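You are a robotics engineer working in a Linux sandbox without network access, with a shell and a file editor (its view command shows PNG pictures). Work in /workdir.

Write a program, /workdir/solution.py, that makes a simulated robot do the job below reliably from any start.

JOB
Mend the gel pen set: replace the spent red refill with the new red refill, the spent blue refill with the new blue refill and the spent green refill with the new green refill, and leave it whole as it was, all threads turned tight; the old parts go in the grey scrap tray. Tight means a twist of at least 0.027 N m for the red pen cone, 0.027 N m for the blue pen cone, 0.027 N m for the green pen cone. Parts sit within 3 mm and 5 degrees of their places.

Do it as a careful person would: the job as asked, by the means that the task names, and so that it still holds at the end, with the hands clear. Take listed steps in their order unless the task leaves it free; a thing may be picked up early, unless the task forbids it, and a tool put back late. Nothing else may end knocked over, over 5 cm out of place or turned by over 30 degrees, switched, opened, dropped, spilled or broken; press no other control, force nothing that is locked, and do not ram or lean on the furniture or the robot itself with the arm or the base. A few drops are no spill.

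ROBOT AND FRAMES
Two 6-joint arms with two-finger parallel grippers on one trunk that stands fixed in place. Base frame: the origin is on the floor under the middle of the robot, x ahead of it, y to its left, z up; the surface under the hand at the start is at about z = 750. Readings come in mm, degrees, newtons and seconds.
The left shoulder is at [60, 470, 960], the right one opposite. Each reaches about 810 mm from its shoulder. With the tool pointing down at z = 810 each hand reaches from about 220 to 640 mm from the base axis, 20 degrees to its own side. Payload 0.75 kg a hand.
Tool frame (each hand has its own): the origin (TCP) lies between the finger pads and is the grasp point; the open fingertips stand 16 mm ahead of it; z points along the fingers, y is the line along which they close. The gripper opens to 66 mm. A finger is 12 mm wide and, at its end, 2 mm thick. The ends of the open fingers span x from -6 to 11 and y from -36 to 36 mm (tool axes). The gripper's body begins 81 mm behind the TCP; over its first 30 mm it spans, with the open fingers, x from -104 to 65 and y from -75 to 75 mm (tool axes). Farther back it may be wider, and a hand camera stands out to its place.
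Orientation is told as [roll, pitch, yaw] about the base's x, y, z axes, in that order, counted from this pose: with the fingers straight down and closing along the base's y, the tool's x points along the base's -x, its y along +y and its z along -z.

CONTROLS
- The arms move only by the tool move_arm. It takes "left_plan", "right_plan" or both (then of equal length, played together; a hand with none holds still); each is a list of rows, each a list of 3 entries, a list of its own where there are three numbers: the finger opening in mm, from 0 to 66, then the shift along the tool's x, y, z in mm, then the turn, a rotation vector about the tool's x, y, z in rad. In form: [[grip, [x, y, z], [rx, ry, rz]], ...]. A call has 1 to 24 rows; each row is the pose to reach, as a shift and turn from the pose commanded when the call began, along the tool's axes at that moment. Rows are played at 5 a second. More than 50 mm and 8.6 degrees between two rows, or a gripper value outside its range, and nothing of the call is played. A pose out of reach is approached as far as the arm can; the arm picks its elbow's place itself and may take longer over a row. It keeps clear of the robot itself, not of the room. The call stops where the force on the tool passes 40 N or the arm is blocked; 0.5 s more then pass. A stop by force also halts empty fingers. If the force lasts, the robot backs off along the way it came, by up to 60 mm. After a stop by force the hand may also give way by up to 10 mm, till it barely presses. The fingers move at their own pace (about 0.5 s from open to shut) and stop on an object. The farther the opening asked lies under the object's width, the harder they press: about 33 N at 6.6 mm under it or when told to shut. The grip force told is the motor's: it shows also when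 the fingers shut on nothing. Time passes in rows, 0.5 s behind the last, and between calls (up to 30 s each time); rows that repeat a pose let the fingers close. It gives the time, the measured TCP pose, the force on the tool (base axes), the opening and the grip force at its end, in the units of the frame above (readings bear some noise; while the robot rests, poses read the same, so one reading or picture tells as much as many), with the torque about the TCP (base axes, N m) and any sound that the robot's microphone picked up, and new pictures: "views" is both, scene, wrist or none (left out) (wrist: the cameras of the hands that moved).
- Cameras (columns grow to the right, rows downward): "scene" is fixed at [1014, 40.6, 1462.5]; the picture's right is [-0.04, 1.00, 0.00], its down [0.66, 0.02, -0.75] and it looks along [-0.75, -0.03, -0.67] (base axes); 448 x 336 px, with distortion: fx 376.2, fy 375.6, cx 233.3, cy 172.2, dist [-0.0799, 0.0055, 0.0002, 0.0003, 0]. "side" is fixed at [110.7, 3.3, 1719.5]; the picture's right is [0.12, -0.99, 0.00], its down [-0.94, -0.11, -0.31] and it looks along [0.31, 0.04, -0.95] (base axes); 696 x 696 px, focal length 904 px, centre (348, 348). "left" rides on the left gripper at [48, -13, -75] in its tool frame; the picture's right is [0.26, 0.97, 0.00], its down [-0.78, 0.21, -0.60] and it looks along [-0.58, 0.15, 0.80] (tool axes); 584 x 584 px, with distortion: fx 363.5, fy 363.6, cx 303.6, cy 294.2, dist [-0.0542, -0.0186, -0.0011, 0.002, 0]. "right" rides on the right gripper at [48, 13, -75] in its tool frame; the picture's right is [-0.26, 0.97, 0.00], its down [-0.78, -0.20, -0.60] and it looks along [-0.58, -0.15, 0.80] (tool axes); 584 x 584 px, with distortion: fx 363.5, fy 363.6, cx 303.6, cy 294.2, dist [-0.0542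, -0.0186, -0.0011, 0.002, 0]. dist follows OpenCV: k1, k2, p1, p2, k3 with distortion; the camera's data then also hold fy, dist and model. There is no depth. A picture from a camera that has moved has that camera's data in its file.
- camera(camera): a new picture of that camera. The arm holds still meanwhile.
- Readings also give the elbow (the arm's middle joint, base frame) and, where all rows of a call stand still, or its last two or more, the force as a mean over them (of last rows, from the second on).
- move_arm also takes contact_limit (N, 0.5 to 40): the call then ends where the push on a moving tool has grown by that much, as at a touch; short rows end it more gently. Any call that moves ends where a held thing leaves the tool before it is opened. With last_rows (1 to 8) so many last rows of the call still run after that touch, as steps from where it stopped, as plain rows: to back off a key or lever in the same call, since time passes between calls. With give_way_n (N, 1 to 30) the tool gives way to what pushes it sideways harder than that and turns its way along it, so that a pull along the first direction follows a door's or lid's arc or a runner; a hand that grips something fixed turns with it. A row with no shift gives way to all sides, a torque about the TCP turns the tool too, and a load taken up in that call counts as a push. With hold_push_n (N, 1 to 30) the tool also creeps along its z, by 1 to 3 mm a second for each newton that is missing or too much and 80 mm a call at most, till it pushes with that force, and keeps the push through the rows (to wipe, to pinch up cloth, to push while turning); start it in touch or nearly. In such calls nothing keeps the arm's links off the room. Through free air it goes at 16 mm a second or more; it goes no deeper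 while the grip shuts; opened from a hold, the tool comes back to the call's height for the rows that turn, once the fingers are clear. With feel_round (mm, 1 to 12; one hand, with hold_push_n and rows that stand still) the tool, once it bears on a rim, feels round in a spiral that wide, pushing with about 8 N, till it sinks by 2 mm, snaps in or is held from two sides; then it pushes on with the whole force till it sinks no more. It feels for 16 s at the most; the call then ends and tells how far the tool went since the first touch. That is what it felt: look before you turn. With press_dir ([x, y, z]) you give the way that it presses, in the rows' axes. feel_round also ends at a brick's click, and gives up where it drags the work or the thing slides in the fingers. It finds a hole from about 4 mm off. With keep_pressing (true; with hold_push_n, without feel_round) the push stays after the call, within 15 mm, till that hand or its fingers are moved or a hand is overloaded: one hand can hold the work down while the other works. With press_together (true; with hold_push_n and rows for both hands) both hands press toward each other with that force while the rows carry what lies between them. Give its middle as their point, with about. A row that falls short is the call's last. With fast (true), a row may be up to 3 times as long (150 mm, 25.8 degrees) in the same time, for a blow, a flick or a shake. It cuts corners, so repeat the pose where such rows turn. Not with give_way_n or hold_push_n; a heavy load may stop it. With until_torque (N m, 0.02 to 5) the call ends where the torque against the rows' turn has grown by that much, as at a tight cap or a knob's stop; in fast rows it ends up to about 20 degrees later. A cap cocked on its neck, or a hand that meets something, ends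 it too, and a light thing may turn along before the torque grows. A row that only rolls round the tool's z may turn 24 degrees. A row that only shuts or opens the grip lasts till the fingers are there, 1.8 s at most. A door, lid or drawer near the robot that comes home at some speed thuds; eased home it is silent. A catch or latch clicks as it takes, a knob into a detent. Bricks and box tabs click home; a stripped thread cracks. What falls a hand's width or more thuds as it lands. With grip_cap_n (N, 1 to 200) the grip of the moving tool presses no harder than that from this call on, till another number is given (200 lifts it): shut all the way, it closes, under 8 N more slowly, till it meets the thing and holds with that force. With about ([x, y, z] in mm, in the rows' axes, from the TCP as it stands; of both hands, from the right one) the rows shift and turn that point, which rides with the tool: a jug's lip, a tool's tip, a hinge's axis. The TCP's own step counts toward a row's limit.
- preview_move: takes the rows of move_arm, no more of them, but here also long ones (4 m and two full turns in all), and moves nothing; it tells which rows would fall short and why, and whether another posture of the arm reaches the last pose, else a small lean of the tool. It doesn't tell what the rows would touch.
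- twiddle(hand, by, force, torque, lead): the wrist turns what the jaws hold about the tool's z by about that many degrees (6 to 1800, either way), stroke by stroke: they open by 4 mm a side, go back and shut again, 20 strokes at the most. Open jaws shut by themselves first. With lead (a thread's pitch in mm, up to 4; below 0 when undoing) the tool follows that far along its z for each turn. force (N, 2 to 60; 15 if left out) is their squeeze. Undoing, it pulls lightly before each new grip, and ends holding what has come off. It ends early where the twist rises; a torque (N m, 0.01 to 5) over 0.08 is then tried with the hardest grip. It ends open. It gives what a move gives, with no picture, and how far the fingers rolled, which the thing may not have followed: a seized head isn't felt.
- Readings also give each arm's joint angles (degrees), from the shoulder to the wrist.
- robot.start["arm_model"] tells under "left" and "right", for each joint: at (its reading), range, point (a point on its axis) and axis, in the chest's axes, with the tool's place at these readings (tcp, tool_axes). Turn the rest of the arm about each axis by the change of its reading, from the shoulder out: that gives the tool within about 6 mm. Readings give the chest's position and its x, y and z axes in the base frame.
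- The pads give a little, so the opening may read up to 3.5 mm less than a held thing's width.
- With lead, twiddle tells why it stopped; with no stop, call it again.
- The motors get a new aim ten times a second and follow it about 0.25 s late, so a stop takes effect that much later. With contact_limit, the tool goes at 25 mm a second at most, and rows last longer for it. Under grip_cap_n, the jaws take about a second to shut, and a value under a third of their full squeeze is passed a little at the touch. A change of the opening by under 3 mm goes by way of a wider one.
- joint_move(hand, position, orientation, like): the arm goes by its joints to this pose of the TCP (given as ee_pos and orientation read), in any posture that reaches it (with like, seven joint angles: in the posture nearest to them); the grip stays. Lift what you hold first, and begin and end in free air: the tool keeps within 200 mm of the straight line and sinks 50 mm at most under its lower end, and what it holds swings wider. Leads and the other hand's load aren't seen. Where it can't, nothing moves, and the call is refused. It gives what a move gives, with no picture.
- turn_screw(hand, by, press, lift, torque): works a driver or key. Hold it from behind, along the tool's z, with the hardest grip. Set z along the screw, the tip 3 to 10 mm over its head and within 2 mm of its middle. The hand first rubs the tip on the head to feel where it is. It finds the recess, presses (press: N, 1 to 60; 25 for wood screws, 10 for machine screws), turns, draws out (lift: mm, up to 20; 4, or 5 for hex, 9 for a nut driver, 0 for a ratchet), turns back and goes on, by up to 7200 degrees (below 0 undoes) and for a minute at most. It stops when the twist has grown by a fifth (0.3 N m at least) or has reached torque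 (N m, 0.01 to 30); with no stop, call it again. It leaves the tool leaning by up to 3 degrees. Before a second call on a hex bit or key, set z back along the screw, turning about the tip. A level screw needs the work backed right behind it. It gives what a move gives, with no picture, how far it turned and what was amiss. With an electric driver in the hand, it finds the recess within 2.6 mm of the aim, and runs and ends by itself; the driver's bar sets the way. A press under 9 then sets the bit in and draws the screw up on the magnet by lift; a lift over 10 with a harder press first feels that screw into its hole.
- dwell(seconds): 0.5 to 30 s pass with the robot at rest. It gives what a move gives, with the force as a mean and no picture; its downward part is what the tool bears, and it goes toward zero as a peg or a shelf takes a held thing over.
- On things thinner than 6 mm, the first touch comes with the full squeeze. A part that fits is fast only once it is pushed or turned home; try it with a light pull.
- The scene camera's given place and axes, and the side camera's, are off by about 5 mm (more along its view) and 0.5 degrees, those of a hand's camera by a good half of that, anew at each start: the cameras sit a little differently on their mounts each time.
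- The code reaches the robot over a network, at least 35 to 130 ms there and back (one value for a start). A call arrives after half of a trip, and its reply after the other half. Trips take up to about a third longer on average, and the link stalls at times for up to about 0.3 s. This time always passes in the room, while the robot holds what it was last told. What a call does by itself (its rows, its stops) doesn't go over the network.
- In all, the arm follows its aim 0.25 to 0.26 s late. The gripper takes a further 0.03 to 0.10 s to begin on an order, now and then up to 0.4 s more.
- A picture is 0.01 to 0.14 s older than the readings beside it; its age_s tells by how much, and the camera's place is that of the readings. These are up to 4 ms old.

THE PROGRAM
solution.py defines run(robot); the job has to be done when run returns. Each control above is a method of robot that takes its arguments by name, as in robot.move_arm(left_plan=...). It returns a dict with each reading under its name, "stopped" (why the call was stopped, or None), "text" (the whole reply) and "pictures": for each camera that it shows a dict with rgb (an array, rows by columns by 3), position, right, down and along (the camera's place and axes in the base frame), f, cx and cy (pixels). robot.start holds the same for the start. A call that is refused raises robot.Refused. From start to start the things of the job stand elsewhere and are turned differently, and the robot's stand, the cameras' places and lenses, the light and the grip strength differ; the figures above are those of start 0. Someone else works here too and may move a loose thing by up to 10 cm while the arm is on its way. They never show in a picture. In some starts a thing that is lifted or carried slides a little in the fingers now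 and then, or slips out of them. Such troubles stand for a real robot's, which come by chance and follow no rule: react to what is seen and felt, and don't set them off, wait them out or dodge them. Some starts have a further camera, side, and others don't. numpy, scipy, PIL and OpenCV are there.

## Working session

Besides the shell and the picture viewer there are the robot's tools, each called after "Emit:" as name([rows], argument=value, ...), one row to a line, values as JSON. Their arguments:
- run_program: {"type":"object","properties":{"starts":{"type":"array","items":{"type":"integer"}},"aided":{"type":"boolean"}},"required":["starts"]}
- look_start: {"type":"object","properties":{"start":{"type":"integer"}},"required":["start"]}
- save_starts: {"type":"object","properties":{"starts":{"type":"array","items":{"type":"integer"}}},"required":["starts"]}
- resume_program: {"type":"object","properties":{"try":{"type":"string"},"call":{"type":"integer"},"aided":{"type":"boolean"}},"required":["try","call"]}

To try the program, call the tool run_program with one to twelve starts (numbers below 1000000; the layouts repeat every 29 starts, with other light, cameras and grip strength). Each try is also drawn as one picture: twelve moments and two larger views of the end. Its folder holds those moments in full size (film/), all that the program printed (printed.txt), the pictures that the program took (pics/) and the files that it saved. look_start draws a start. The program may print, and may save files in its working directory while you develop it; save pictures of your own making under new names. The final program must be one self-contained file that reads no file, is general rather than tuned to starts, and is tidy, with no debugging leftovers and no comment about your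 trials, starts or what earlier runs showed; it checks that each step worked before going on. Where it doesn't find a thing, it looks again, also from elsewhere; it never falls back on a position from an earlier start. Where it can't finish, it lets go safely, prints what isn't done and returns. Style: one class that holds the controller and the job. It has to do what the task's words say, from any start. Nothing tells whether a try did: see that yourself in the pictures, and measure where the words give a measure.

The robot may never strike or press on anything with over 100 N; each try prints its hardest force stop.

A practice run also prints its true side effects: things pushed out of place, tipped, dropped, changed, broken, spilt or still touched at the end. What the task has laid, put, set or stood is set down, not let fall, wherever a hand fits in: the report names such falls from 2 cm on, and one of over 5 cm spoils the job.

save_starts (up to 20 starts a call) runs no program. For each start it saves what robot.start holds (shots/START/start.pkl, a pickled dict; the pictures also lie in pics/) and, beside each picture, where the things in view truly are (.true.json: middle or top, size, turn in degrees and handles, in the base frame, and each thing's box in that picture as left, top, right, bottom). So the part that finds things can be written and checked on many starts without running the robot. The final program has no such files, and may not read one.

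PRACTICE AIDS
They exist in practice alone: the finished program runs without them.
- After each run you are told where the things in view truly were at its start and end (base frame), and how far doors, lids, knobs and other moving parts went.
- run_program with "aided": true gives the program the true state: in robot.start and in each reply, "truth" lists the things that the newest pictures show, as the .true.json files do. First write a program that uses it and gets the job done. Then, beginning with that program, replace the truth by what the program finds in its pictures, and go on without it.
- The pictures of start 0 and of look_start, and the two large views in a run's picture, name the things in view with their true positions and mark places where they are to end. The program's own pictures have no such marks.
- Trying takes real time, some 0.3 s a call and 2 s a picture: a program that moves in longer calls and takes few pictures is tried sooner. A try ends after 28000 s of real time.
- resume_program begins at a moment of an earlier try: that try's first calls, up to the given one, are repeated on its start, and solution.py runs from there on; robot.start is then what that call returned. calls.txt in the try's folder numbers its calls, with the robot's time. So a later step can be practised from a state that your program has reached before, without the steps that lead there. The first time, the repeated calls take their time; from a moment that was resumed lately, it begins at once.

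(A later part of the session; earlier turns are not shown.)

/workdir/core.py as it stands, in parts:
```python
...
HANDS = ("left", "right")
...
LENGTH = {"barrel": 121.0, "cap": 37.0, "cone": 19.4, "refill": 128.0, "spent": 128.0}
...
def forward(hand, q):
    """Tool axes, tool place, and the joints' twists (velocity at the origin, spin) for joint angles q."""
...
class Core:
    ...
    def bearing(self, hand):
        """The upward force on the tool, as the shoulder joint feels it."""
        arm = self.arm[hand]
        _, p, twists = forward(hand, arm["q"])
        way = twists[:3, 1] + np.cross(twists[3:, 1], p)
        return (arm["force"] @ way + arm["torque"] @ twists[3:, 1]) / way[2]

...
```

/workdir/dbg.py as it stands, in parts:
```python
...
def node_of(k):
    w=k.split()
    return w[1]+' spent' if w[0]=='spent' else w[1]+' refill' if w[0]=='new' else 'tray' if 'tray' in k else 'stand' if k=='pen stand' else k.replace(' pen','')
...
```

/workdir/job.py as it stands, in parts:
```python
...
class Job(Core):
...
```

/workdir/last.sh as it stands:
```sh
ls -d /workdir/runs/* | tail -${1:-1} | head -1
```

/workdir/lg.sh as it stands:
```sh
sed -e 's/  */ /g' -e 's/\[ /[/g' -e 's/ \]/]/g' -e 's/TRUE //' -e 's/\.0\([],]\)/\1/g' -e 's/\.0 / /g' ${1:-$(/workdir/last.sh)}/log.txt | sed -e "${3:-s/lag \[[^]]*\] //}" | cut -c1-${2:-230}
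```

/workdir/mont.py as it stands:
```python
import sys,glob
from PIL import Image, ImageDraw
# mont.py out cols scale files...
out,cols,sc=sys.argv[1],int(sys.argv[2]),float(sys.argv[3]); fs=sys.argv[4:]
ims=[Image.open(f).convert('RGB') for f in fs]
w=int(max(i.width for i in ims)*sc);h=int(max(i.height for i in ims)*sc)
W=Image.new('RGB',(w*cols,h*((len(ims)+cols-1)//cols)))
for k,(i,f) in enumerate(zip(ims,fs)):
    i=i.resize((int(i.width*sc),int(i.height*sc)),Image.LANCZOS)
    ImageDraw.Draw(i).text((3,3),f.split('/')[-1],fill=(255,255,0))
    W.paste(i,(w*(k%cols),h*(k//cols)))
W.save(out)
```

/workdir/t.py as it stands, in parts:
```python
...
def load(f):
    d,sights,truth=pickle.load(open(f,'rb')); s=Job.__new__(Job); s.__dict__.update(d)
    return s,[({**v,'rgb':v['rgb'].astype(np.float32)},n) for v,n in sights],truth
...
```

```bash
cd /workdir && for s in 6; do echo "=== $s"; ./lg.sh runs/031_start$s 170 | sed -n '1,/Traceback/p' | tail -60 | grep -v "steer\|miss"; done;  echo "=== 2"; ./lg.sh runs/031_start2 170 | sed -n '1,/Traceback/p' | tail -42 | grep -v "steer\|cap \[";
```

```text
=== 6
627 move l t 633.9 p [329.4 74.3 894.] F [7.4 -11.8 -1.4] T [0.17, 0.18, 0.05] B 0.2 w 22.5 0.1 
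628 roll l t 636.2 p [329.2 74.6 894.3] F [-1.3 1.2 0.9] T [0.19, 0.15, 0.03] B 0.1 w 9 17.3 
629 roll l t 637.1 p [328.6 73.2 894.3] F [-6.7 8.3 0.1] T [-0.06, -0.19, 0.03] B -1.2 w 9.1 17.6 
630 roll l t 638.1 p [327.2 70.9 894.3] F [-7. 8.7 0.2] T [-0.19, -0.11, 0.05] B -1 w 9.2 17.6 
631 roll l t 639.1 p [325.5 69.4 894.2] F [-0.3 -2.2 0.2] T [0.13, 0.1, 0.05] B 0.1 w 9.2 18.1 
632 roll l t 640 p [325.1 69. 893.9] F [2.2 -5.3 0.8] T [0.14, 0.24, 0.08] B 1.1 w 9.1 17.2 
633 roll l t 641 p [325.8 70.3 893.5] F [2.2 -5.9 0.7] T [-0.02, 0.01, 0.05] B 1.7 w 9.1 17.8 
634 roll l t 642 p [328. 72.4 892.9] F [5. -8.5 3.] T [0.24, 0.07, 0.07] B 4 w 9.1 17.3 
635 roll l t 646 p [330.7 72.7 893.4] F [2.3 -3.3 -0.5] T [0.08, -0.03, -0.03] B 0 w 22.9 0.1 
 fit118 L:bcone 20/42 L:bbarr 18/35 R:bcone 7/31 R:bbarr 11/29
 blue barrel [333, 69, 819] y -63 t 1 est mid [331.4 70.8 819.7] tilt [-1.1 0.8]
 blue cone [334, 70, 882] y -172 t 1 est mid [330.2 71.7 882.4] tilt [-1.1 0.8]
642 roll l t 651.2 p [330.4 74.4 891.8] F [-1.2 3.4 -1.1] T [-0.08, 0.05, 0.02] B -1.6 w 8.9 19.1 
643 roll l t 652.2 p [329.7 73.3 891.9] F [-5.4 8.4 0.2] T [-0.12, -0.14, 0.01] B -1 w 8.9 18.9 
644 roll l t 653.2 p [327.4 71.4 892.4] F [-3.2 3. 0.2] T [0.11, 0.05, 0.12] B -0.7 w 9.1 19.9 
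645 roll l t 654.6 p [326.3 70.2 892.2] F [-4.1 5. 0.2] T [-0.12, -0.04, 0.08] B -0.5 w 9 16.9 
646 roll l t 655.6 p [326.1 70.1 892.1] F [-1.3 0.7 -0.7] T [-0.19, 0.08, 0.07] B -0.7 w 9.1 17.2 
647 roll l t 656.6 p [325.3 70.8 891.5] F [4. -8.4 4.5] T [0.3, 0.19, 0.09] B 5.2 w 9 17.1 
648 roll l t 657.5 p [327.5 72.6 891.2] F [2.9 -5. 3.4] T [0.26, 0.06, 0.06] B 3.8 w 9 16.6 
649 roll l t 661.6 p [329.8 71.6 892.3] F [2.8 -5.5 2.] T [0.12, 0.16, 0.04] B 2.5 w 22.6 0.1 
 fit119 L:bcone 23/42 L:bbarr 16/35 R:bcone 7/32 R:bbarr 10/30
 blue barrel [332, 70, 820] y -67 t 1 est mid [330.6 71.3 819.6] tilt [-0.8 0.9]
 blue cone [333, 70, 882] y 78 t 1 est mid [329.8 72.3 882.] tilt [-0.8 0.9]
653 roll l t 664.4 p [331.4 76. 891.7] F [-2.9 5.1 0.5] T [-0.06, -0.03, 0.05] B -0.3 w 10.4 16.4 
654 roll l t 665.9 p [330.9 73.9 893.2] F [-4.8 6.9 -0.2] T [-0.08, -0.18, 0.02] B -1.1 w 9 18.5 
655 roll l t 667.3 p [326.7 69.8 893.6] F [-5.4 5.6 -3.8] T [-0.24, -0.11, 0.09] B -4.4 w 8.9 16.4 
656 roll l t 669.2 p [319. 62.6 894.6] F [-1.2 1.4 -1.1] T [-0.21, -0.08, 0.01] B -0.9 w 0.2 23.3 stopped in row 2 (left hand): the held thing left the tool; the comman 
657 roll l t 670.2 p [316.9 61.1 894.4] F [-0.3 -0.6 -0.3] T [-0.08, -0.13, -0.03] B 0 w 0.2 23 
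658 roll l t 671.1 p [316.1 62. 892.5] F [5.4 -9.3 -0.4] T [0.23, 0.05, -0.08] B 0.8 w 0.2 23.5 
659 roll l t 672.3 p [317.8 63.9 891.5] F [3.8 -8. -0.6] T [-0.01, 0.07, 0.04] B 0.7 w 0.2 23.9 
660 roll l t 676.3 p [348.2 85.7 893.5] F [10.7 2.1 4.9] T [-0.25, 0.19, -0.16] B 5.8 w 22.2 0 
 fit120 L:bcone 16/29 L:bbarr 10/39 R:bcone 5/42 R:bbarr 2/34
 blue barrel [319, 72, 819] y -59 t 9 est mid [321. 74.4 819.3] tilt [0.8 1.2]
 blue cone [329, 72, 881] y 86 t 10 est mid [321.8 75.8 882.] tilt [0.8 1.2]
663 move l t 677.3 p [338.6 87.7 903.4] F [9.5 -2.6 6.8] T [-0.08, 0.3, -0.01] B 7.7 w 22.1 0.1 
664 move l t 678.1 p [339.8 85.3 903.2] F [10.6 3.8 26.2] T [-0.4, 0.79, -0.02] B 26.4 w 21.7 0.1 
665 move l t 678.8 p [340.2 84.6 903.4] F [10.9 4.4 26.7] T [-0.43, 0.77, 0] B 26.9 w 21.3 0.1 
666 move l t 679.6 p [338.2 85.4 903.3] F [11.9 1.1 30.2] T [-0.56, 0.81, 0.06] B 31.1 w 20.9 0.1 
667 move l t 680.4 p [338.7 84.5 903.1] F [12.4 2.1 35.7] T [-0.66, 0.88, 0.02] B 36.6 w 21 0.1 
668 move l t 681.1 p [337.1 85.2 902.6] F [12.1 0.8 29.6] T [-0.54, 0.7, 0.07] B 30.7 w 21 0 
669 move l t 681.9 p [337.2 83.9 902.4] F [13. 0.4 34.6] T [-0.67, 0.83, 0.09] B 35.9 w 20.5 0.1 
670 move l t 682.7 p [335.4 84.4 902.2] F [11.9 1.7 27.] T [-0.61, 0.62, 0.13] B 28.2 w 21 0.1 
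671 roll l t 684.9 p [317.9 85.6 885.8] F [-0.2 2.5 2.] T [-0.07, -0.07, 0.02] B 1.8 w 0 0.1 
672 roll l t 685.8 p [324. 89.3 886.5] F [-0.5 6.1 5.] T [-0.03, 0.21, 0.1] B 3.8 w 0 0.4 
673 roll l t 686.8 p [324.2 85.5 889.] F [-0.7 5.5 4.1] T [0.03, 0.04, 0.1] B 3.1 w 0 0.8 
674 roll l t 687.9 p [319.2 77.8 890.] F [0.4 -0.8 1.9] T [-0.03, 0.13, 0.18] B 2 w 0 0.1 {'the right wrist leant on something, up to 7 N': ''}
675 roll l t 690.6 p [299.8 81.1 873.1] F [1.5 -1.5 3.2] T [-0.12, -0.1, -0.07] B 4 w 22.7 0.1 {'the right wrist leant on something, up to 22 N': ''}
 fit121 L:bcone 0/42 L:bbarr 5/39 R:bcone 0/42 R:bbarr 0/33
 blue barrel [329, 77, 819] y -75 t 26 est mid [319.7 75.7 819.4] tilt [-0.3 2.7]
 blue cone [308, 61, 876] y 70 t 26 est mid [319.4 78.6 881.6] tilt [-0.3 2.7]
Traceback (most recent call last):
=== 2
336 move l t 349.3 p [329.8 75.9 907.2] F [6.9 -11.6 -1.3] T [0.22, 0.04, 0] B -0.3 w 11.2 26.3 
337 move l t 350.1 p [329.8 76.1 905.3] F [4. -7.6 2.3] T [0.25, 0.02, 0.01] B 2.8 w 11.2 26.3 
338 move l t 350.8 p [330. 75.9 905.2] F [1.1 -1.1 3.1] T [0.16, 0.21, 0.05] B 2.7 w 11.2 25.4 
339 move l t 351.6 p [330.8 75.2 905.] F [-3.2 5.6 3.9] T [-0.06, -0.11, -0.03] B 3.4 w 11.2 25.8 
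340 move l t 352.4 p [331. 75. 904.8] F [-0.9 2.9 8.9] T [0.06, 0.14, 0.01] B 8.3 w 11.2 26.3 
341 move l t 353.4 p [331.5 75. 903.6] F [0. -0.5 10.] T [0.01, 0.07, 0.04] B 10 w 11.2 26.1 {'heard': 'snap'}
342 fingersl t 354.7 p [331.7 75.1 903.3] F [5.3 -7.4 1.6] T [0.17, 0.18, 0.01] B 2.1 w 21.8 0 
343 move l t 355.8 p [331.8 74.4 949.7] F [1.6 -0.9 -4.3] T [-0.24, -0.05, 0.03] B -3.8 w 21.8 0 
 fit064 L:rcap 22/24 L:rbarr 14/32
 red barrel [329, 73, 820] y -68 t 1 est mid [331.5 72.2 819.5] tilt [0.7 -0.2]
MARK 14_cap_on call 344
345 swing l t 357.7 p [302.6 258.4 1014.9] F [5.4 -5.5 2.1] T [0.01, 0.12, 0.03] B 0.5 w 21.8 0 
== put_back red
346 move r t 358.9 p [326.2 65.7 908.6] F [2.7 7.2 -7.2] T [0.17, -0.19, -0.03] B -6.1 w 9.7 26.1 
347 move r t 360.9 p [455.6 142.4 906.6] F [-5.8 -12.3 3.7] T [0.02, -0.19, -0.1] B 2.8 w 9.7 25.4 
349 swing l t 368 p [413.8 254.7 950.4] F [2.3 -1.5 4.6] T [0.16, 0.18, -0.11] B 4.1 w 65.6 0 
 fit065 L:rbarr 32/37 L:stan 59/67 L:bcap 6/6 L:gcap 7/14 L:left 50/68 R:rbarr 18/24
 red barrel [462, 149, 880] y -80 t 1 est mid [463.7 146.5 878.8] tilt [0.4 0.6]
352 move r t 369.7 p [450.6 150.2 896.] F [-5.1 -10.9 4.8] T [-0.08, 0.22, 0.18] B 3.5 w 9.7 25.4 
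 fit066 L:rbarr 24/38 L:stan 51/56 L:stan 51/56 L:bcap 22/24 L:gcap 23/24 L:left 49/68
 red barrel [456, 157, 870] y -79 t 0 est mid [456.7 155.4 869.3] tilt [0.4 -0.1]
354 move r t 370.7 p [454.6 146. 889.7] F [7.1 14.7 -7.6] T [0.12, -0.09, -0.23] B -5.8 w 9.7 25.6 
355 move r t 371.5 p [455.1 145.4 891.6] F [0.5 0. -6.8] T [-0.01, -0.12, -0.07] B -6.7 w 9.7 26.1 
356 move r t 372.3 p [454.5 147.3 895.7] F [0.5 0.9 -6.] T [0.06, -0.19, -0.15] B -5.7 w 9.7 26.2 
 miss [-0.2 -0.9 -4.8] tilt [46.8 32.1] steps 3
 fit067 L:rbarr 26/37 L:stan 51/56 L:stan 51/56 L:bcap 23/24 L:gcap 23/24 L:left 48/68
 red barrel [460, 154, 871] y -79 t 1 est mid [460.6 152.5 870.] tilt [0.5 0.5]
 miss [0.2 -1.6 -5.6] tilt [46.8 32.2] steps 0
358 sink r t 373.4 p [453.5 148.8 897.3] F [-1.9 -4.2 2.4] T [0.01, 0.06, -0.07] B 2 w 9.7 26.4 
359 sink r t 374.2 p [454.2 148.4 897.1] F [-1.3 -3.2 1.3] T [0.05, -0.14, -0.1] B 1.1 w 9.7 25.9 
360 sink r t 375 p [454.2 148.3 896.9] F [-3.1 -5. 3.2] T [0.02, 0.1, -0.08] B 2.6 w 9.7 25.7 
361 sink r t 375.8 p [454.1 148.5 895.5] F [-3.1 -4.6 3.5] T [0.01, 0.14, 0.01] B 2.9 w 9.7 25.5 
362 sink r t 376.5 p [454. 148.4 890.4] F [-5.5 -10.9 5.] T [0, 0, 0.08] B 3.8 w 9.7 26.4 
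363 sink r t 377.3 p [454. 148.4 890.4] F [-4.3 -9.6 5.4] T [-0.03, 0.1, 0.06] B 4.3 w 9.7 25.9 
364 sink r t 378.1 p [454. 148.5 890.3] F [-3.2 -6.8 4.] T [0.12, -0.2, -0.1] B 3.5 w 9.7 26.2 
365 sink r t 378.8 p [454. 148.5 890.3] F [-1.5 -2.3 3.8] T [0.04, 0.07, -0.05] B 3.5 w 9.7 26.3 
366 sink r t 379.6 p [453.9 148.7 890.3] F [-5.4 -11.4 6.8] T [-0.02, 0.09, -0.07] B 5.5 w 9.7 25.8 
 fit068 L:rbarr 25/38 L:stan 50/56 L:bcap 22/24 L:gcap 23/24 L:left 47/68
 red barrel [460, 154, 865] y -78 t 1 est mid [460.5 152.8 863.9] tilt [0.4 1.2]
368 move r t 381.6 p [456.4 151.6 889.3] F [-3. -8.4 12.2] T [-0.05, 0.16, 0.11] B 11.2 w 9.7 26.3 
Traceback (most recent call last):
```

```bash
cd /workdir && cat > yaws.py <<'E'
import re,glob,sys
for d in sorted(glob.glob(f'runs/{sys.argv[1]}_*')):
    step=None; out={}
    cur={}
    for l in open(d+'/log.txt'):
        if l.startswith('=='): step=l[3:].strip(); cur={}; continue
        if not step or step.split()[0] not in sys.argv[2:]: continue
        o=out.setdefault(step,[])
        m=re.match(r'\s+TRUE \w+ (barrel|cone) \[.*?\] y (\S+) t (\S+)',l)
        if m:
            cur[m[1]]=(float(m[2]),float(m[3]))
            if m[1]=='cone' and 'barrel' in cur:
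                e=('L',cur['barrel'],cur['cone'])
                if o and o[-1][0]=='L': o[-1]=e
                else: o.append(e)
        if ' roll ' in l:
            w=float(re.search(r' w (\S+) (\S+)',l)[1]); f=float(re.search(r' w (\S+) (\S+)',l)[2])
            if w<14:
                if o and o[-1][0]=='R': o[-1]=('R',o[-1][1]+1,w,f)
                else: o.append(('R',1,w,f))
    for k,o in out.items():
        txt='';last=None;tot=0
        for e in o:
            if e[0]=='R': txt+=f' |{e[1]}x w{e[2]} {e[3]:.0f}N| '
            else:
                rel=e[2][0]-e[1][0]
                if last is not None:
                    dd=((rel-last[0])*(1 if 'unc' in k else -1)+40)%360-40; tot+=dd
                    txt+=f'{tot:.0f} (b{e[1][0]-last[1]:+.0f} t{e[1][1]:.0f})'
                last=(rel,e[1][0])
        print(d[9:],k[:3],k.split()[1][0],txt)
E
python yaws.py 031 uncone; python yaws.py 031 screw_on
```

```text
start1 unc r  |1x w8.7 20N| 299 (b+1 t1) |1x w8.7 20N| 595 (b+1 t2) |1x w8.6 20N| 894 (b+0 t2)
start1 unc b  |1x w8.6 20N| 299 (b+1 t2) |1x w8.9 21N| 595 (b+0 t3) |1x w9.0 20N| 895 (b+1 t3)
start1 unc g  |1x w8.7 20N| 300 (b+0 t1) |1x w9.0 20N| 598 (b+0 t2) |1x w8.7 20N| 898 (b+0 t2)
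start10 unc r  |1x w8.8 20N| 300 (b+0 t0) |1x w8.5 21N| 598 (b+0 t1) |1x w8.8 20N| 895 (b+2 t2)
start10 unc b  |1x w8.7 20N| 299 (b+1 t1) |1x w9.0 21N| 596 (b+1 t1) |1x w8.9 21N| 896 (b+1 t1)
start10 unc g  |1x w8.4 20N| 299 (b+1 t0) |1x w8.7 20N| 594 (b+0 t0) |1x w8.7 20N| 893 (b+1 t0)
start2 unc r  |1x w8.5 23N| 299 (b+1 t1) |1x w8.7 22N| 598 (b+1 t2) |1x w8.7 21N| 895 (b+0 t2)
start20 unc r  |1x w8.7 21N| 300 (b+0 t1) |1x w8.7 19N| 599 (b+1 t1) |1x w8.8 19N| 897 (b+0 t1)
start20 unc b  |1x w8.8 21N| 298 (b+2 t2) |1x w8.5 22N| 595 (b+2 t2) |1x w8.6 21N| 890 (b+1 t3)
start20 unc g  |1x w8.7 22N| 300 (b+1 t2) |1x w8.8 22N| 598 (b+1 t2) |1x w8.7 21N| 895 (b+1 t3)
start23 unc r  |1x w8.8 21N| 300 (b+0 t1) |1x w8.6 20N| 598 (b+0 t1) |1x w9.0 18N| 897 (b+1 t1)
start3 unc r  |1x w9.0 23N| 299 (b+1 t1) |1x w8.7 23N| 598 (b+1 t2) |1x w8.9 23N| 897 (b+1 t2)
start3 unc b  |1x w8.6 23N| 298 (b+2 t2) |1x w8.5 24N| 595 (b+1 t2) |1x w8.5 23N| 893 (b+2 t3)
start3 unc g  |1x w8.6 23N| 299 (b+1 t1) |1x w8.5 23N| 594 (b+1 t1) |1x w8.9 23N| 892 (b+1 t2)
start4 unc r  |1x w9.0 20N| 300 (b+0 t1) |1x w8.6 20N| 599 (b+1 t2) |1x w8.8 20N| 892 (b+0 t2)
start5 unc r  |1x w8.9 21N| 299 (b+1 t2) |1x w8.4 18N| 596 (b+1 t2) |1x w8.5 21N| 894 (b+1 t2)
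start5 unc b  |1x w8.7 21N| 300 (b+1 t2) |1x w8.8 22N| 598 (b+0 t2) |1x w9.0 21N| 898 (b+1 t1)
start5 unc g  |1x w8.6 21N| 299 (b+2 t1) |1x w8.7 21N| 597 (b+1 t1) |1x w8.8 21N| 896 (b+0 t1)
start6 unc r  |1x w8.9 20N| 299 (b+1 t1) |1x w8.6 22N| 597 (b+1 t2) |1x w8.7 22N| 898 (b+0 t1)
start6 unc b  |1x w8.8 20N| 299 (b+1 t1) |1x w8.5 20N| 598 (b+1 t3) |1x w8.9 17N| 876 (b+7 t2)
start8 unc r  |1x w0.2 20N| 
start9 unc r  |1x w8.4 20N| 300 (b+0 t1) |1x w8.7 20N| 599 (b+0 t0) |1x w8.5 22N| 900 (b+1 t1)
start1 scr r  |7x w8.8 17N| 306 (b+0 t1) |7x w8.7 19N| 612 (b+0 t1) |6x w9.3 16N| 721 (b-1 t2)
start1 scr b  |7x w8.8 17N| 304 (b+0 t2) |7x w8.7 19N| 613 (b+0 t2) |7x w9.1 16N| 722 (b-2 t3) |5x w9.2 16N| 722 (b-1 t3)
start1 scr g  |7x w8.8 20N| 306 (b+1 t1) |7x w8.9 19N| 615 (b+1 t1) |4x w8.9 17N| 721 (b+0 t1)
start10 scr r  |7x w8.7 20N| 308 (b+1 t1) |7x w8.6 20N| 613 (b+1 t1) |7x w9.0 18N| 722 (b+0 t2) |4x w8.9 16N| 722 (b+0 t0)
start10 scr b  |7x w9.0 18N| 307 (b+0 t2) |7x w8.7 20N| 610 (b+0 t2) |5x w9.2 17N| 721 (b+0 t2)
start10 scr g  |7x w8.7 20N| 307 (b+1 t1) |7x w8.5 21N| 614 (b+0 t1) |4x w9.0 16N| 721 (b+0 t1)
start2 scr r  |7x w9.2 17N| 308 (b+1 t2) |7x w8.9 18N| 614 (b+0 t2) |7x w9.2 15N| 722 (b+0 t2) |3x w9.2 15N| 722 (b+1 t2)
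start20 scr r  |7x w8.9 16N| 308 (b+1 t1) |7x w8.7 18N| 613 (b+0 t2) |7x w9.0 15N| 722 (b+0 t2) |5x w9.3 15N| 722 (b-1 t2)
start20 scr b  |7x w9.0 16N| 308 (b+0 t1) |7x w8.8 18N| 615 (b+0 t1) |6x w8.9 15N| 722 (b-1 t2)
start20 scr g  |7x w8.7 16N| 301 (b+0 t2) |7x w8.6 19N| 610 (b+0 t2) |7x w9.0 15N| 718 (b+0 t2) |5x w9.0 16N| 718 (b-1 t2)
start23 scr r  |7x w9.2 16N| 317 (b+0 t7) |7x w9.0 18N| 631 (b-1 t7) |7x w8.8 15N| 718 (b-3 t7)
start3 scr r  |7x w8.6 23N| 308 (b+1 t1) |7x w8.7 17N| 615 (b+1 t2) |4x w9.2 17N| 722 (b+0 t1)
start3 scr b  |7x w8.8 24N| 308 (b+0 t2) |7x w8.7 16N| 615 (b+0 t2) |4x w9.0 17N| 722 (b+0 t2)
start3 scr g  |7x w8.8 23N| 307 (b+0 t1) |7x w8.3 17N| 614 (b+0 t2) |4x w8.9 17N| 721 (b+0 t1)
start4 scr r  |7x w8.9 20N| 306 (b-1 t2) |7x w9.1 18N| 614 (b+0 t2) |7x w8.6 17N| 722 (b-14 t4)
start5 scr r  |7x w8.7 20N| 309 (b+0 t2) |7x w8.9 20N| 612 (b+1 t2) |7x w8.9 18N| 721 (b+0 t3) |4x w9.0 19N| 721 (b+0 t2)
start5 scr b  |7x w8.9 21N| 305 (b+0 t1) |7x w8.7 21N| 615 (b+0 t1) |7x w9.1 18N| 722 (b-1 t2) |5x w9.0 18N| 722 (b-1 t1)
start5 scr g  |7x w8.8 20N| 307 (b+0 t1) |7x w8.5 22N| 614 (b+0 t1) |4x w9.0 20N| 721 (b+0 t1)
start6 scr r  |7x w8.9 20N| 308 (b+0 t2) |7x w8.8 20N| 615 (b+0 t2) |4x w8.6 20N| 785 (b+0 t2)
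start6 scr b  |7x w8.7 18N| 306 (b-4 t1) |7x w9.1 17N| 614 (b-8 t1) |7x w9.0 17N| 720 (b-4 t1) |7x w0.2 24N| 720 (b+8 t9) |4x w0.0 0N| 720 (b-16 t26)
```

```bash
cd /workdir && for d in runs/031_*; do echo -n "${d:9}: "; grep -h "r t *[0-9]" $d/log.txt | sed 's/.* w \([0-9.]*\) \([0-9.]*\).*/\1 \2/' | awk '$1<12 && $1>5 && (($1-l)>0.5||(l-$1)>0.5){printf "%s ",$1; l=$1}'; echo; done;  ./lg.sh runs/031_start23 170 | sed -n '/== fetch/,/Traceback/p' | grep "barrel \[\|==\|stopp\|heard" | cut -c1-100 | head -24; python mont.py m.png 4 0.42 runs/031_start8/fit018_left.jpg runs/031_start8/fit018_right.jpg; python mont.py m2.png 3 0.9 $(ls runs/031_start8/pics/*png | tail -3)
```

```text
start1: 10.3 
start10: 10.0 
start15: 10.1 
start2: 10.3 9.7 
start20: 10.1 
start23: 10.1 
start3: 10.2 
start4: 10.1 
start5: 9.8 
start6: 10.1 
start8: 10.0 
start9: 10.0 6.4 
== fetch_refill red
== insert red
 red barrel [331, 68, 819] y -71 t 1 est mid [331.7 70.2 819.5] tilt [0.6 0.2]
 red barrel [331, 68, 819] y -71 t 1 est mid [331.1 70. 819.4] tilt [0.8 0.5]
 red barrel [331, 68, 819] y -71 t 1 est mid [330.8 70.3 819.3] tilt [0.6 0.6]
 red barrel [331, 68, 819] y -71 t 1 est mid [331.1 70.4 819.5] tilt [0.6 0.4]
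 red barrel [331, 68, 819] y -71 t 1 est mid [330.2 70.9 819.5] tilt [0.4 0.3]
 red barrel [331, 68, 819] y -71 t 1 est mid [330.3 70.8 819.5] tilt [0.5 0.4]
== screw_on red
 red barrel [331, 69, 819] y -71 t 1 est mid [330.2 70.1 819.5] tilt [0.7 0.4]
 red barrel [331, 69, 819] y -70 t 1 est mid [330.2 70. 819.4] tilt [0.7 0.4]
 red barrel [331, 69, 819] y -70 t 1 est mid [330.1 70.3 819.4] tilt [0.6 0.3]
 red barrel [331, 69, 819] y -70 t 1 est mid [330.4 70.1 819.2] tilt [0.6 0.3]
 red barrel [331, 69, 819] y -70 t 1 est mid [330.3 70.3 819.4] tilt [0.5 0.4]
 red barrel [331, 69, 819] y -70 t 1 est mid [330.4 70.3 819.5] tilt [0.6 0.4]
 red barrel [331, 69, 819] y -70 t 1 est mid [330.3 70.4 819.3] tilt [0.4 0.4]
 red barrel [331, 69, 819] y -70 t 1 est mid [330. 70.6 819.3] tilt [0.2 0.6]
 red barrel [331, 69, 819] y -70 t 1 est mid [329.6 71. 819.4] tilt [0. 0.7]
 red barrel [331, 69, 819] y -69 t 1 est mid [329.5 71.3 819.5] tilt [-0. 0.8]
 red barrel [330, 69, 819] y -69 t 1 est mid [329.4 71.5 819.5] tilt [0.1 0.5]
 red barrel [330, 69, 819] y -69 t 1 est mid [329.2 71.6 819.5] tilt [-0.1 0.6]
 red barrel [330, 69, 819] y -69 t 1 est mid [328.7 72.2 819.6] tilt [-0.2 0.7]
 red barrel [330, 69, 819] y -68 t 1 est mid [328. 73. 819.6] tilt [-0.2 1.2]
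 red barrel [326, 71, 819] y -67 t 2 est mid [324.4 74.8 819.6] tilt [-0.2 1.4]
```

View /workdir/m2.png

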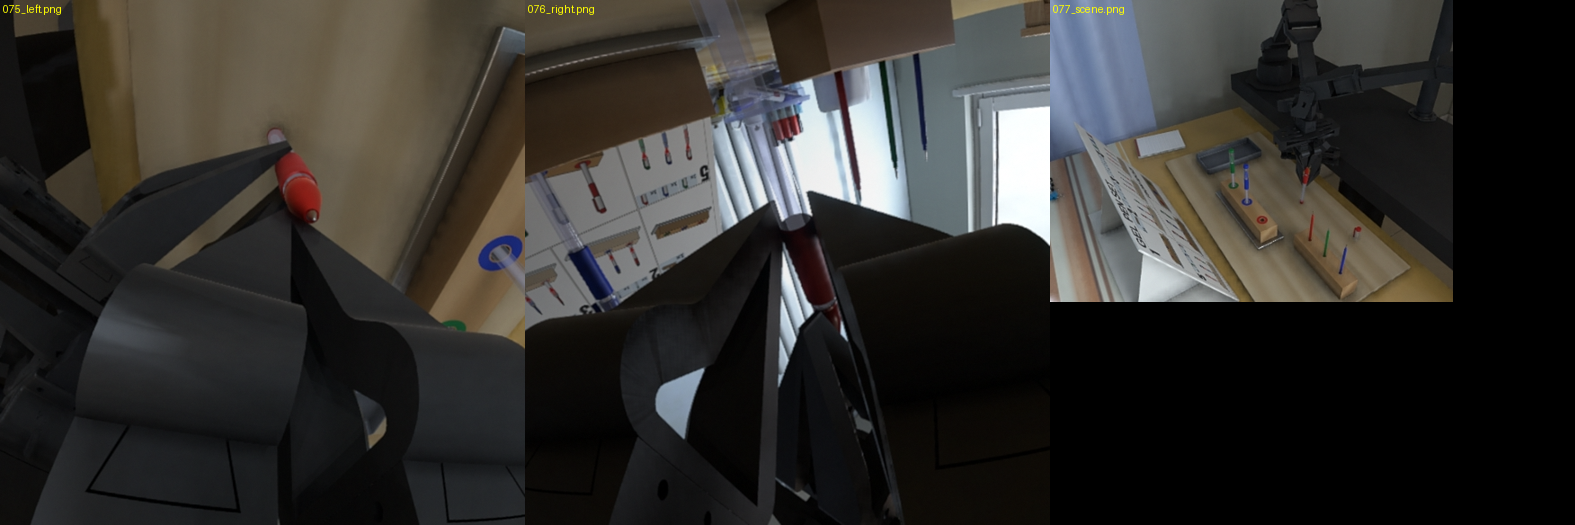

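View /workdir/m.png

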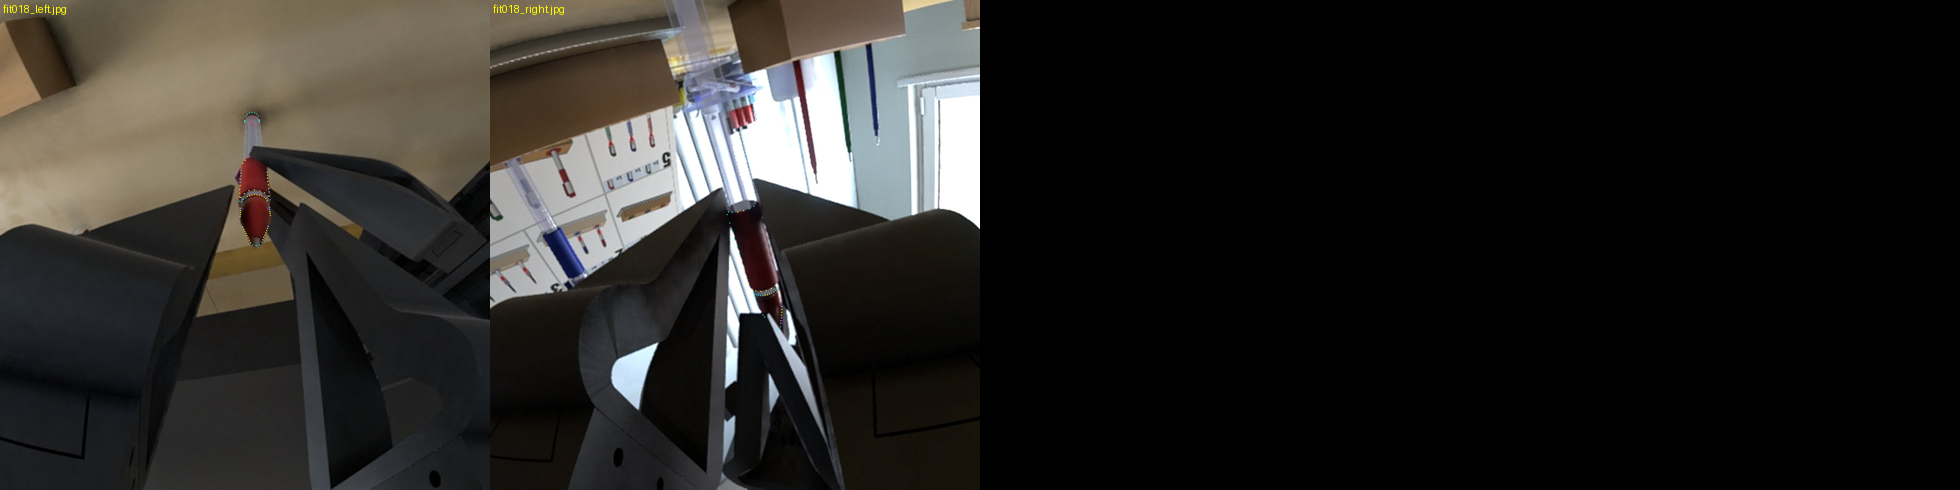

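```bash
cd /workdir && ./lg.sh runs/031_start23 150 | sed -n '/== screw_on/,/ roll /p' | sed -n '20,200p' | grep -v "steer\| move " | sed 's/ F \[.*\] B/ B/' | head -48; echo; for d in runs/031_*; do echo -n "${d:9}: "; awk '/^==/{if(n)printf "%s:%d ",st,n; st=substr($2,1,3); n=0; l=0} / sink /{if(!l)n++; l=1} /fit[0-9]/{l=0} END{if(n)printf "%s:%d ",st,n}' $d/log.txt; echo; done
```

```text
 miss [-0.8 0.7 0.1] tilt [-0.4 -0.1] steps 3
 fit048 L:rcone 21/29 L:rbarr 25/37 R:rcone 14/22 R:rbarr 21/24
 red barrel [331, 69, 819] y -70 t 1 est mid [330.2 70. 819.4] tilt [0.7 0.4]
 red cone [332, 70, 897] y 102 t 2 est mid [331.3 70.9 896.8] tilt [0.8 0.5]
 miss [-0.7 0. -4.] tilt [-0.2 0.3] steps 3
 fit049 L:rcone 23/29 L:rbarr 22/37 R:rcone 5/21 R:rbarr 20/24
 red barrel [331, 69, 819] y -70 t 1 est mid [330.1 70.3 819.4] tilt [0.6 0.3]
 red cone [333, 69, 893] y 102 t 2 est mid [331.9 70.3 894.2] tilt [0.8 0.7]
 miss [-1. 0.5 -4.6] tilt [-0.2 0.2] steps 0
212 sink l t 234.8 p [331.5 72.2 903.4] B 2.1 w 8.8 18.8 
213 sink l t 235.6 p [331.4 72.7 902.6] B 2.7 w 8.8 18.7 
214 sink l t 236.3 p [330.8 73.1 900.3] B 3 w 8.8 19 
215 sink l t 237.1 p [331.2 72.9 900.1] B 5.1 w 8.8 18.4 
216 sink l t 237.9 p [331.1 73. 899.9] B 5.6 w 8.8 18.4 
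 fit050 L:rcone 22/29 L:rbarr 22/37 R:rcone 2/21 R:rbarr 20/24
 red barrel [331, 69, 819] y -70 t 1 est mid [330.4 70.1 819.2] tilt [0.6 0.3]
 red cone [332, 70, 891] y 102 t 2 est mid [331.6 70.4 895.] tilt [0.5 0.6]
 miss [-0.5 0.1 -5.5] tilt [0.2 0.5] steps 0
220 sink l t 241.1 p [331. 72.4 903.5] B -1.1 w 8.8 18.7 
221 sink l t 241.9 p [331.1 72.2 902.9] B 0.8 w 8.8 18.8 
222 sink l t 242.6 p [331.1 72.1 902.7] B 3.9 w 8.8 19.2 
223 sink l t 243.6 p [331.3 71.9 902.] B 6.1 w 8.8 18.8 
 fit051 L:rcone 24/29 L:rbarr 22/36 R:rcone 4/21 R:rbarr 20/24
 red barrel [331, 69, 819] y -70 t 1 est mid [330.3 70.3 819.4] tilt [0.5 0.4]
 red cone [331, 70, 891] y 102 t 2 est mid [330.8 69.9 895.3] tilt [0.8 0.]
 miss [0.2 0.8 -5.7] tilt [-0.1 0.9] steps 0
227 sink l t 246.9 p [330.3 71.8 903.6] B -0.4 w 8.8 19 
228 sink l t 247.9 p [330.3 71.7 903.3] B 2 w 8.8 18.4 
229 sink l t 248.6 p [330.5 71.5 903.2] B 3.6 w 8.8 18.5 
230 sink l t 249.4 p [330.7 71.5 903.2] B 5.4 w 8.8 18.5 
231 sink l t 250.2 p [330.7 71.5 903.1] B 7.5 w 8.8 17.9 
 fit052 L:rcone 21/29 L:rbarr 22/37 R:rcone 4/17 R:rbarr 19/24
 red barrel [331, 69, 819] y -70 t 1 est mid [330.4 70.3 819.5] tilt [0.6 0.4]
 red cone [331, 71, 892] y 102 t 2 est mid [330.4 71.3 896.1] tilt [0.6 0.4]
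 miss [0.3 0.2 -5.] tilt [0.5 0.4] steps 1
 fit053 L:rcone 21/29 L:rbarr 23/37 R:rcone 3/21 R:rbarr 20/24
 red barrel [331, 69, 819] y -70 t 1 est mid [330.3 70.4 819.3] tilt [0.4 0.4]
 red cone [332, 71, 890] y 102 t 2 est mid [331.2 70.6 895.7] tilt [0.3 0.7]
 miss [-0. 0.9 -6.2] tilt [0.5 0.4] steps 0
238 sink l t 254.2 p [330.7 72.6 904.6] B -0.7 w 8.8 18.1 
239 sink l t 255 p [330.7 72.6 904.2] B 2.8 w 8.8 18.2 
240 sink l t 255.7 p [330.8 72.5 904.1] B 3.9 w 8.8 19 
241 sink l t 256.5 p [331. 72. 903.2] B 6.5 w 8.8 18.7 
242 sink l t 257.3 p [331.2 71.9 903.1] B 9 w 8.8 18.7 
 fit054 L:rcone 25/29 L:rbarr 21/37 R:rcone 3/20 R:rbarr 20/24
 red barrel [331, 69, 819] y -70 t 1 est mid [330. 70.6 819.3] tilt [0.2 0.6]
 red cone [332, 71, 889] y 102 t 2 est mid [331. 70.4 895.4] tilt [0.5 0.4]
 miss [-1.1 0.5 -6.1] tilt [-0.3 0.] steps 2

start1: put:1 ins:1 scr:1 cap:1 put:1 put:1 ins:1 scr:1 cap:2 put:1 put:1 ins:1 scr:1 cap:1 put:1 
start10: put:7 ins:1 scr:1 cap:1 put:3 put:5 ins:1 scr:3 cap:1 put:2 put:2 ins:1 scr:1 cap:1 put:2 
start15: 
start2: put:4 ins:1 scr:1 cap:1 put:1 
start20: put:1 ins:1 scr:1 cap:1 put:2 put:2 ins:2 scr:1 cap:1 put:1 put:2 ins:1 scr:2 cap:1 put:1 
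start23: put:1 ins:1 scr:11 
start3: put:1 ins:1 scr:1 cap:1 put:2 put:1 ins:1 scr:2 cap:1 put:1 put:1 ins:1 scr:1 cap:1 put:1 
start4: put:1 ins:1 scr:1 cap:1 put:1 
start5: put:2 ins:2 scr:1 cap:1 put:1 put:2 ins:1 scr:1 cap:1 put:1 put:1 ins:1 scr:1 cap:1 put:1 
start6: put:4 ins:1 scr:1 cap:1 put:2 put:1 ins:3 scr:1 
start8: 
start9: put:1 
```

```bash
cd /workdir && cat > errs.py <<'E'
import re,glob,sys,numpy as np
for d in sorted(glob.glob(f'runs/{sys.argv[1]}_*')):
    out=[];step='';seen=set()
    for l in open(d+'/log.txt'):
        if l.startswith('=='): step=l.split()[1][:6]
        m=re.match(r'\s+fit(\d+)',l)
        if m: fit=m[1]
        m=re.match(r'\s+TRUE (\w+ \w+) \[(.*?)\] y (\S+) t (\S+) est mid \[(.*?)\] tilt \[(.*?)\]',l)
        if m:
            t=np.array(m[2].split(','),float); e=np.array(m[5].split(),float); tt=float(m[4]); et=np.hypot(*map(float,m[6].split()))
            if (abs(t[2]-e[2])>float(sys.argv[2]) or abs(tt-et)>float(sys.argv[3])) and (step,m[1]) not in seen:
                seen.add((step,m[1])); out.append(f"{fit} {step} {m[1][0]}{m[1].split()[1][:4]} dz{t[2]-e[2]:+.1f} t{tt:.0f}/{et:.0f}")
    print(d[9:],'; '.join(out))
E
python errs.py 031 2.9 3.5
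```

```text
start1 094 fetch_ brefi dz+3.8 t1/3; 095 insert brefi dz+3.9 t2/1; 169 cap_on gcap dz+3.4 t0/0
start10 068 cap_on rcap dz+3.2 t1/1; 119 insert brefi dz+3.6 t2/2; 131 screw_ bcone dz-3.3 t2/2; 139 cap_on bcap dz+3.5 t2/2; 182 insert grefi dz+3.1 t1/1
start15 
start2 055 screw_ rcone dz-3.5 t1/1; 062 cap_on rcap dz+3.1 t0/1
start20 056 cap_on rcap dz-5.0 t0/0; 089 put_ba bbarr dz-3.4 t2/1; 149 put_ba gbarr dz-3.2 t2/1; 169 screw_ gcone dz-3.2 t1/2
start23 050 screw_ rcone dz-4.0 t2/1; 066 screw_ rbarr dz+3.1 t6/4
start3 109 screw_ bcone dz-3.3 t1/2; 155 insert grefi dz+4.2 t2/2
start4 
start5 026 put_ba rbarr dz-3.6 t0/0; 061 cap_on rcap dz+3.0 t2/1; 101 insert brefi dz+3.7 t2/2; 157 insert grefi dz+4.8 t2/2
start6 102 insert brefi dz+3.0 t1/1; 115 screw_ bcone dz-3.1 t2/1; 120 screw_ bbarr dz-0.3 t9/1
start8 
start9 
```

```bash
cd /workdir && cat > reg.py <<'E'
import pickle,glob,sys
from job import *
from dbg import node_of
np.set_printoptions(precision=1,suppress=True,linewidth=220)
out=[]
for r in sorted(glob.glob('runs/031_*')):
    for f in sorted(glob.glob(r+'/fit*.pkl')):
        d,sights,truth=pickle.load(open(f,'rb')); s=Job.__new__(Job); s.__dict__.update(d)
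        for t in truth or []:
            n=node_of(t['name'])
            if n in s.nodes and s.nodes[n]['parent'] in HANDS and 'centre' in t:
                h=s.nodes[n]['parent']; a=s.arm[h]
                out.append(dict(run=r[9:],fit=int(f[-7:-4]),n=n,h=h,q=a['q'],aim=a['aim'],dq=s.nodes[h]['dq'],rel=(s.nodes[n]['R'],s.nodes[n]['p']),true=np.array(t['centre'],float),tilt=t.get('tilt'),F=a['force'],T=a['torque'],B=s.bearing(h),w=a['width']))
pickle.dump(out,open('held.pkl','wb'))
E
python reg.py; cat > reg2.py <<'E'
import pickle,sys
from job import *
np.set_printoptions(precision=1,suppress=True,linewidth=220)
o=pickle.load(open('held.pkl','rb'))
for run,kind in (('start23','cone'),('start10','cone'),('start20','cone'),('start3','cone'),('start20','cap'),('start5','refill')):
    first=None;last=-9
    txt=''
    for e in o:
        if e['run']==run and e['n'].endswith(kind):
            if e['fit']-last>3: first=e; txt+='\n   '+e['n']+': '
            last=e['fit']
            R,p,_=forward(e['h'],e['q']+first['dq']); Rr,pr=first['rel']; mid=p+R@(pr+Rr[:,2]*LENGTH[kind]/2)
            txt+=f"{e['fit']} z{p[2]:.0f} B{e['B']:.0f} {e['true']-mid} | "
    print(run,txt.replace('[ ','[').replace('  ',' '))
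E
python reg2.py | cut -c1-520
```

```text
start23 
  red cone: 22 z921 B-5 [2.5 -1.5 1. ] | 23 z793 B3 [2.6 -0.4 0.9] | 
  red cone: 47 z923 B3 [1.5 0.7 -0.5] | 48 z905 B4 [1.7 1.5 0.9] | 49 z902 B0 [2.2 0.9 0.1] | 50 z900 B0 [1.8 0.6 0. ] | 51 z900 B3 [1.5 1.1 0.4] | 52 z901 B3 [1.7 1.1 0.5] | 53 z899 B1 [1.9 1.3 -0. ] | 54 z897 B6 [2.2 1.3 1. ] | 55 z897 B3 [1.3 1. 0.9] | 56 z897 B10 [1.4 1. 1.1] | 57 z897 B7 [1.7 0.9 0.9] | 58 z897 B6 [2.1 0.9 0.8] | 59 z897 B11 [1.6 1.2 0.2] | 60 z896 B1 [1.6 0.9 0.8] | 61 z893 B5 [1.3 0.7 0.7] | 62 z898 B-1 [1.6 0.8 0.2] | 63 z893 B6 [1.9 -0.  0.9] | 64 z897 B6 [2.3 0.3 0.8] | 65 z893 B8 [1.9 0.
start10 
  red cone: 22 z922 B-5 [1.8 -1.5 0.7] | 23 z797 B4 [2.8 -1.  0.3] | 
  red cone: 59 z925 B3 [1.7 1. 0.9] | 60 z906 B4 [1.2 0.2 1.3] | 61 z906 B0 [1.3 0.1 0.8] | 
  blue cone: 95 z922 B-5 [1.5 -1.4 0.7] | 96 z796 B4 [2.7 -0.5 0.8] | 
  blue cone: 127 z925 B3 [1.9 0.6 1.4] | 128 z904 B3 [2.2 1.2 0.5] | 129 z903 B1 [2.1 1.4 1.5] | 130 z901 B3 [1.9 0.8 1.4] | 131 z901 B-1 [1.8 0.4 1.5] | 132 z900 B9 [0.9 1. -0.1] | 133 z901 B-2 [1.7 -0.  1.8] | 
  green cone: 163 z924 B-5 [2.6 -2.1 0.5] | 164 z800 B3 [3.6 -1.3 -0.4] | 
  green cone: 190 z924 B-0 [2.8 -1.9 1. ] | 191 z905 B2 [3.2 -2.2 0.4] | 192 z904 B-1 [3.3 -2.2 1. ] | 
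start20 
  red cone: 22 z923 B-5 [-2. -2.  0.2] | 23 z797 B3 [-2.3 -1.1 0.5] | 
  red cone: 47 z926 B0 [-2.2 -1.6 0.1] | 48 z905 B2 [-2.8 -0.7 -0.4] | 49 z903 B-4 [-2.4 -1.  0.8] | 
  blue cone: 81 z921 B-5 [-2.4 -3.4 0.9] | 82 z796 B3 [-1.3 -2.7 0.8] | 
  blue cone: 110 z924 B1 [-1.6 -2.3 0.3] | 111 z906 B4 [-1.4 -2.7 0.6] | 112 z902 B3 [-2.1 -2.9 0.1] | 
  green cone: 141 z922 B-5 [-1.6 -4.  0.9] | 142 z796 B3 [-0.9 -2.5 1.1] | 
  green cone: 168 z927 B1 [-1. -2.4 0.4] | 169 z903 B2 [-0.4 -2.4 -0. ] | 170 z902 B-1 [-0.9 -2.7 0.3] | 171 z902 B10 [-0.3 -3.1 0.9] | 172 z901 B-1 [-0.8 -2.6 0.8] | 
start3 
  red cone: 22 z921 B-5 [-0.1 -0.2 0.1] | 23 z798 B3 [-0.2 0.6 0.6] | 
  red cone: 47 z927 B4 [1.3 1.1 -0.5] | 48 z907 B4 [1. 0.2 0.8] | 49 z905 B3 [1.3 0.9 0.8] | 
  blue cone: 80 z922 B-4 [0.4 -2.3 1.7] | 81 z796 B3 [0.8 -1.2 0.8] | 
  blue cone: 105 z922 B1 [2.1 0.6 0.7] | 106 z905 B3 [1.3 1.1 0.1] | 107 z904 B2 [1.3 0.7 0. ] | 108 z902 B3 [1.2 0.1 0.7] | 109 z901 B2 [1.9 0.5 -0. ] | 
  green cone: 138 z918 B-5 [2.8 -2.3 -0.1] | 139 z797 B4 [2.7 -2.1 0.1] | 
  green cone: 163 z923 B1 [3.5 -0.9 -0.5] | 164 z904 B3 [2.9 -0.6 -0.2] | 165 z901 B0 [3.4 -1.4 -0.3] | 
start20 
  red cap: 13 z946 B-4 [-2.7 -3.7 0.4] | 14 z813 B3 [-1.8 -3.1 -0.1] | 
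  red cap: 56 z937 B0 [-2.6 -2.8 0. ] | 57 z919 B5 [-1.7 -3.4 0.1] | 58 z918 B2 [-2.4 -2.8 -0.8] | 
  blue cap: 72 z948 B-5 [-1.8 -4.5 1. ] | 73 z812 B3 [-0.7 -3.9 0.2] | 
  blue cap: 118 z936 B0 [-0.7 -4.8 -0.5] | 119 z923 B2 [-0.2 -5.2 -0. ] | 120 z921 B2 [-0.5 -4.9 -0.3] | 
  green cap: 132 z946 B-5 [-1.6 -4.7 0.4] | 133 z813 B3 [1.1 -4.4 0.5] | 
  green cap: 179 z936 B-0 [-1.2 -3.7 0.5] | 180 z925 B3 [-0.6 -3.5 0.2] | 181 z923 B3 [-0.7 -3.2 0.3] | 
start5 
  red refill: 40 z1027 B-4 [-3.1 -1.1 0.3] | 41 z1020 B-3 [-2.7 -1.3 -0.2] | 42 z1009 B3 [-2.6 -0.9 -0.5] | 43 z1008 B-0 [-3.3 -0.4 -0.1] | 44 z1006 B2 [-3.1 -0.6 0.2] | 45 z1006 B0 [-3.1 -0.4 -0.5] | 46 z995 B-1 [-3.1 -0.5 0.4] | 47 z940 B2 [-2.9 -0.8 -0.2] | 
  blue refill: 100 z1025 B-4 [-4.5 0.8 0.8] | 101 z1020 B-2 [-3.1 2.4 0.9] | 102 z1009 B3 [-3.6 2.8 0.7] | 103 z1007 B3 [-4.  3.2 0.1] | 104 z994 B-0 [-2.8 2.2 1.1] | 105 z940 B3 [-3.7 2.  1. ] | 
  green refill: 156 z1024 B-4 [-5. -0.5 -0.1] | 157 z1020 B-2 [-5.3 1.6 0.6] | 158 z1012 B3 [-3.9 1.6 0.2] | 159 z1006 B3 [-4.  1.5 0.1] | 160 z989 B-1 [-4.  0.8 0.9] | 161 z937 B3 [-3.7 0.6 0.7] | 
```

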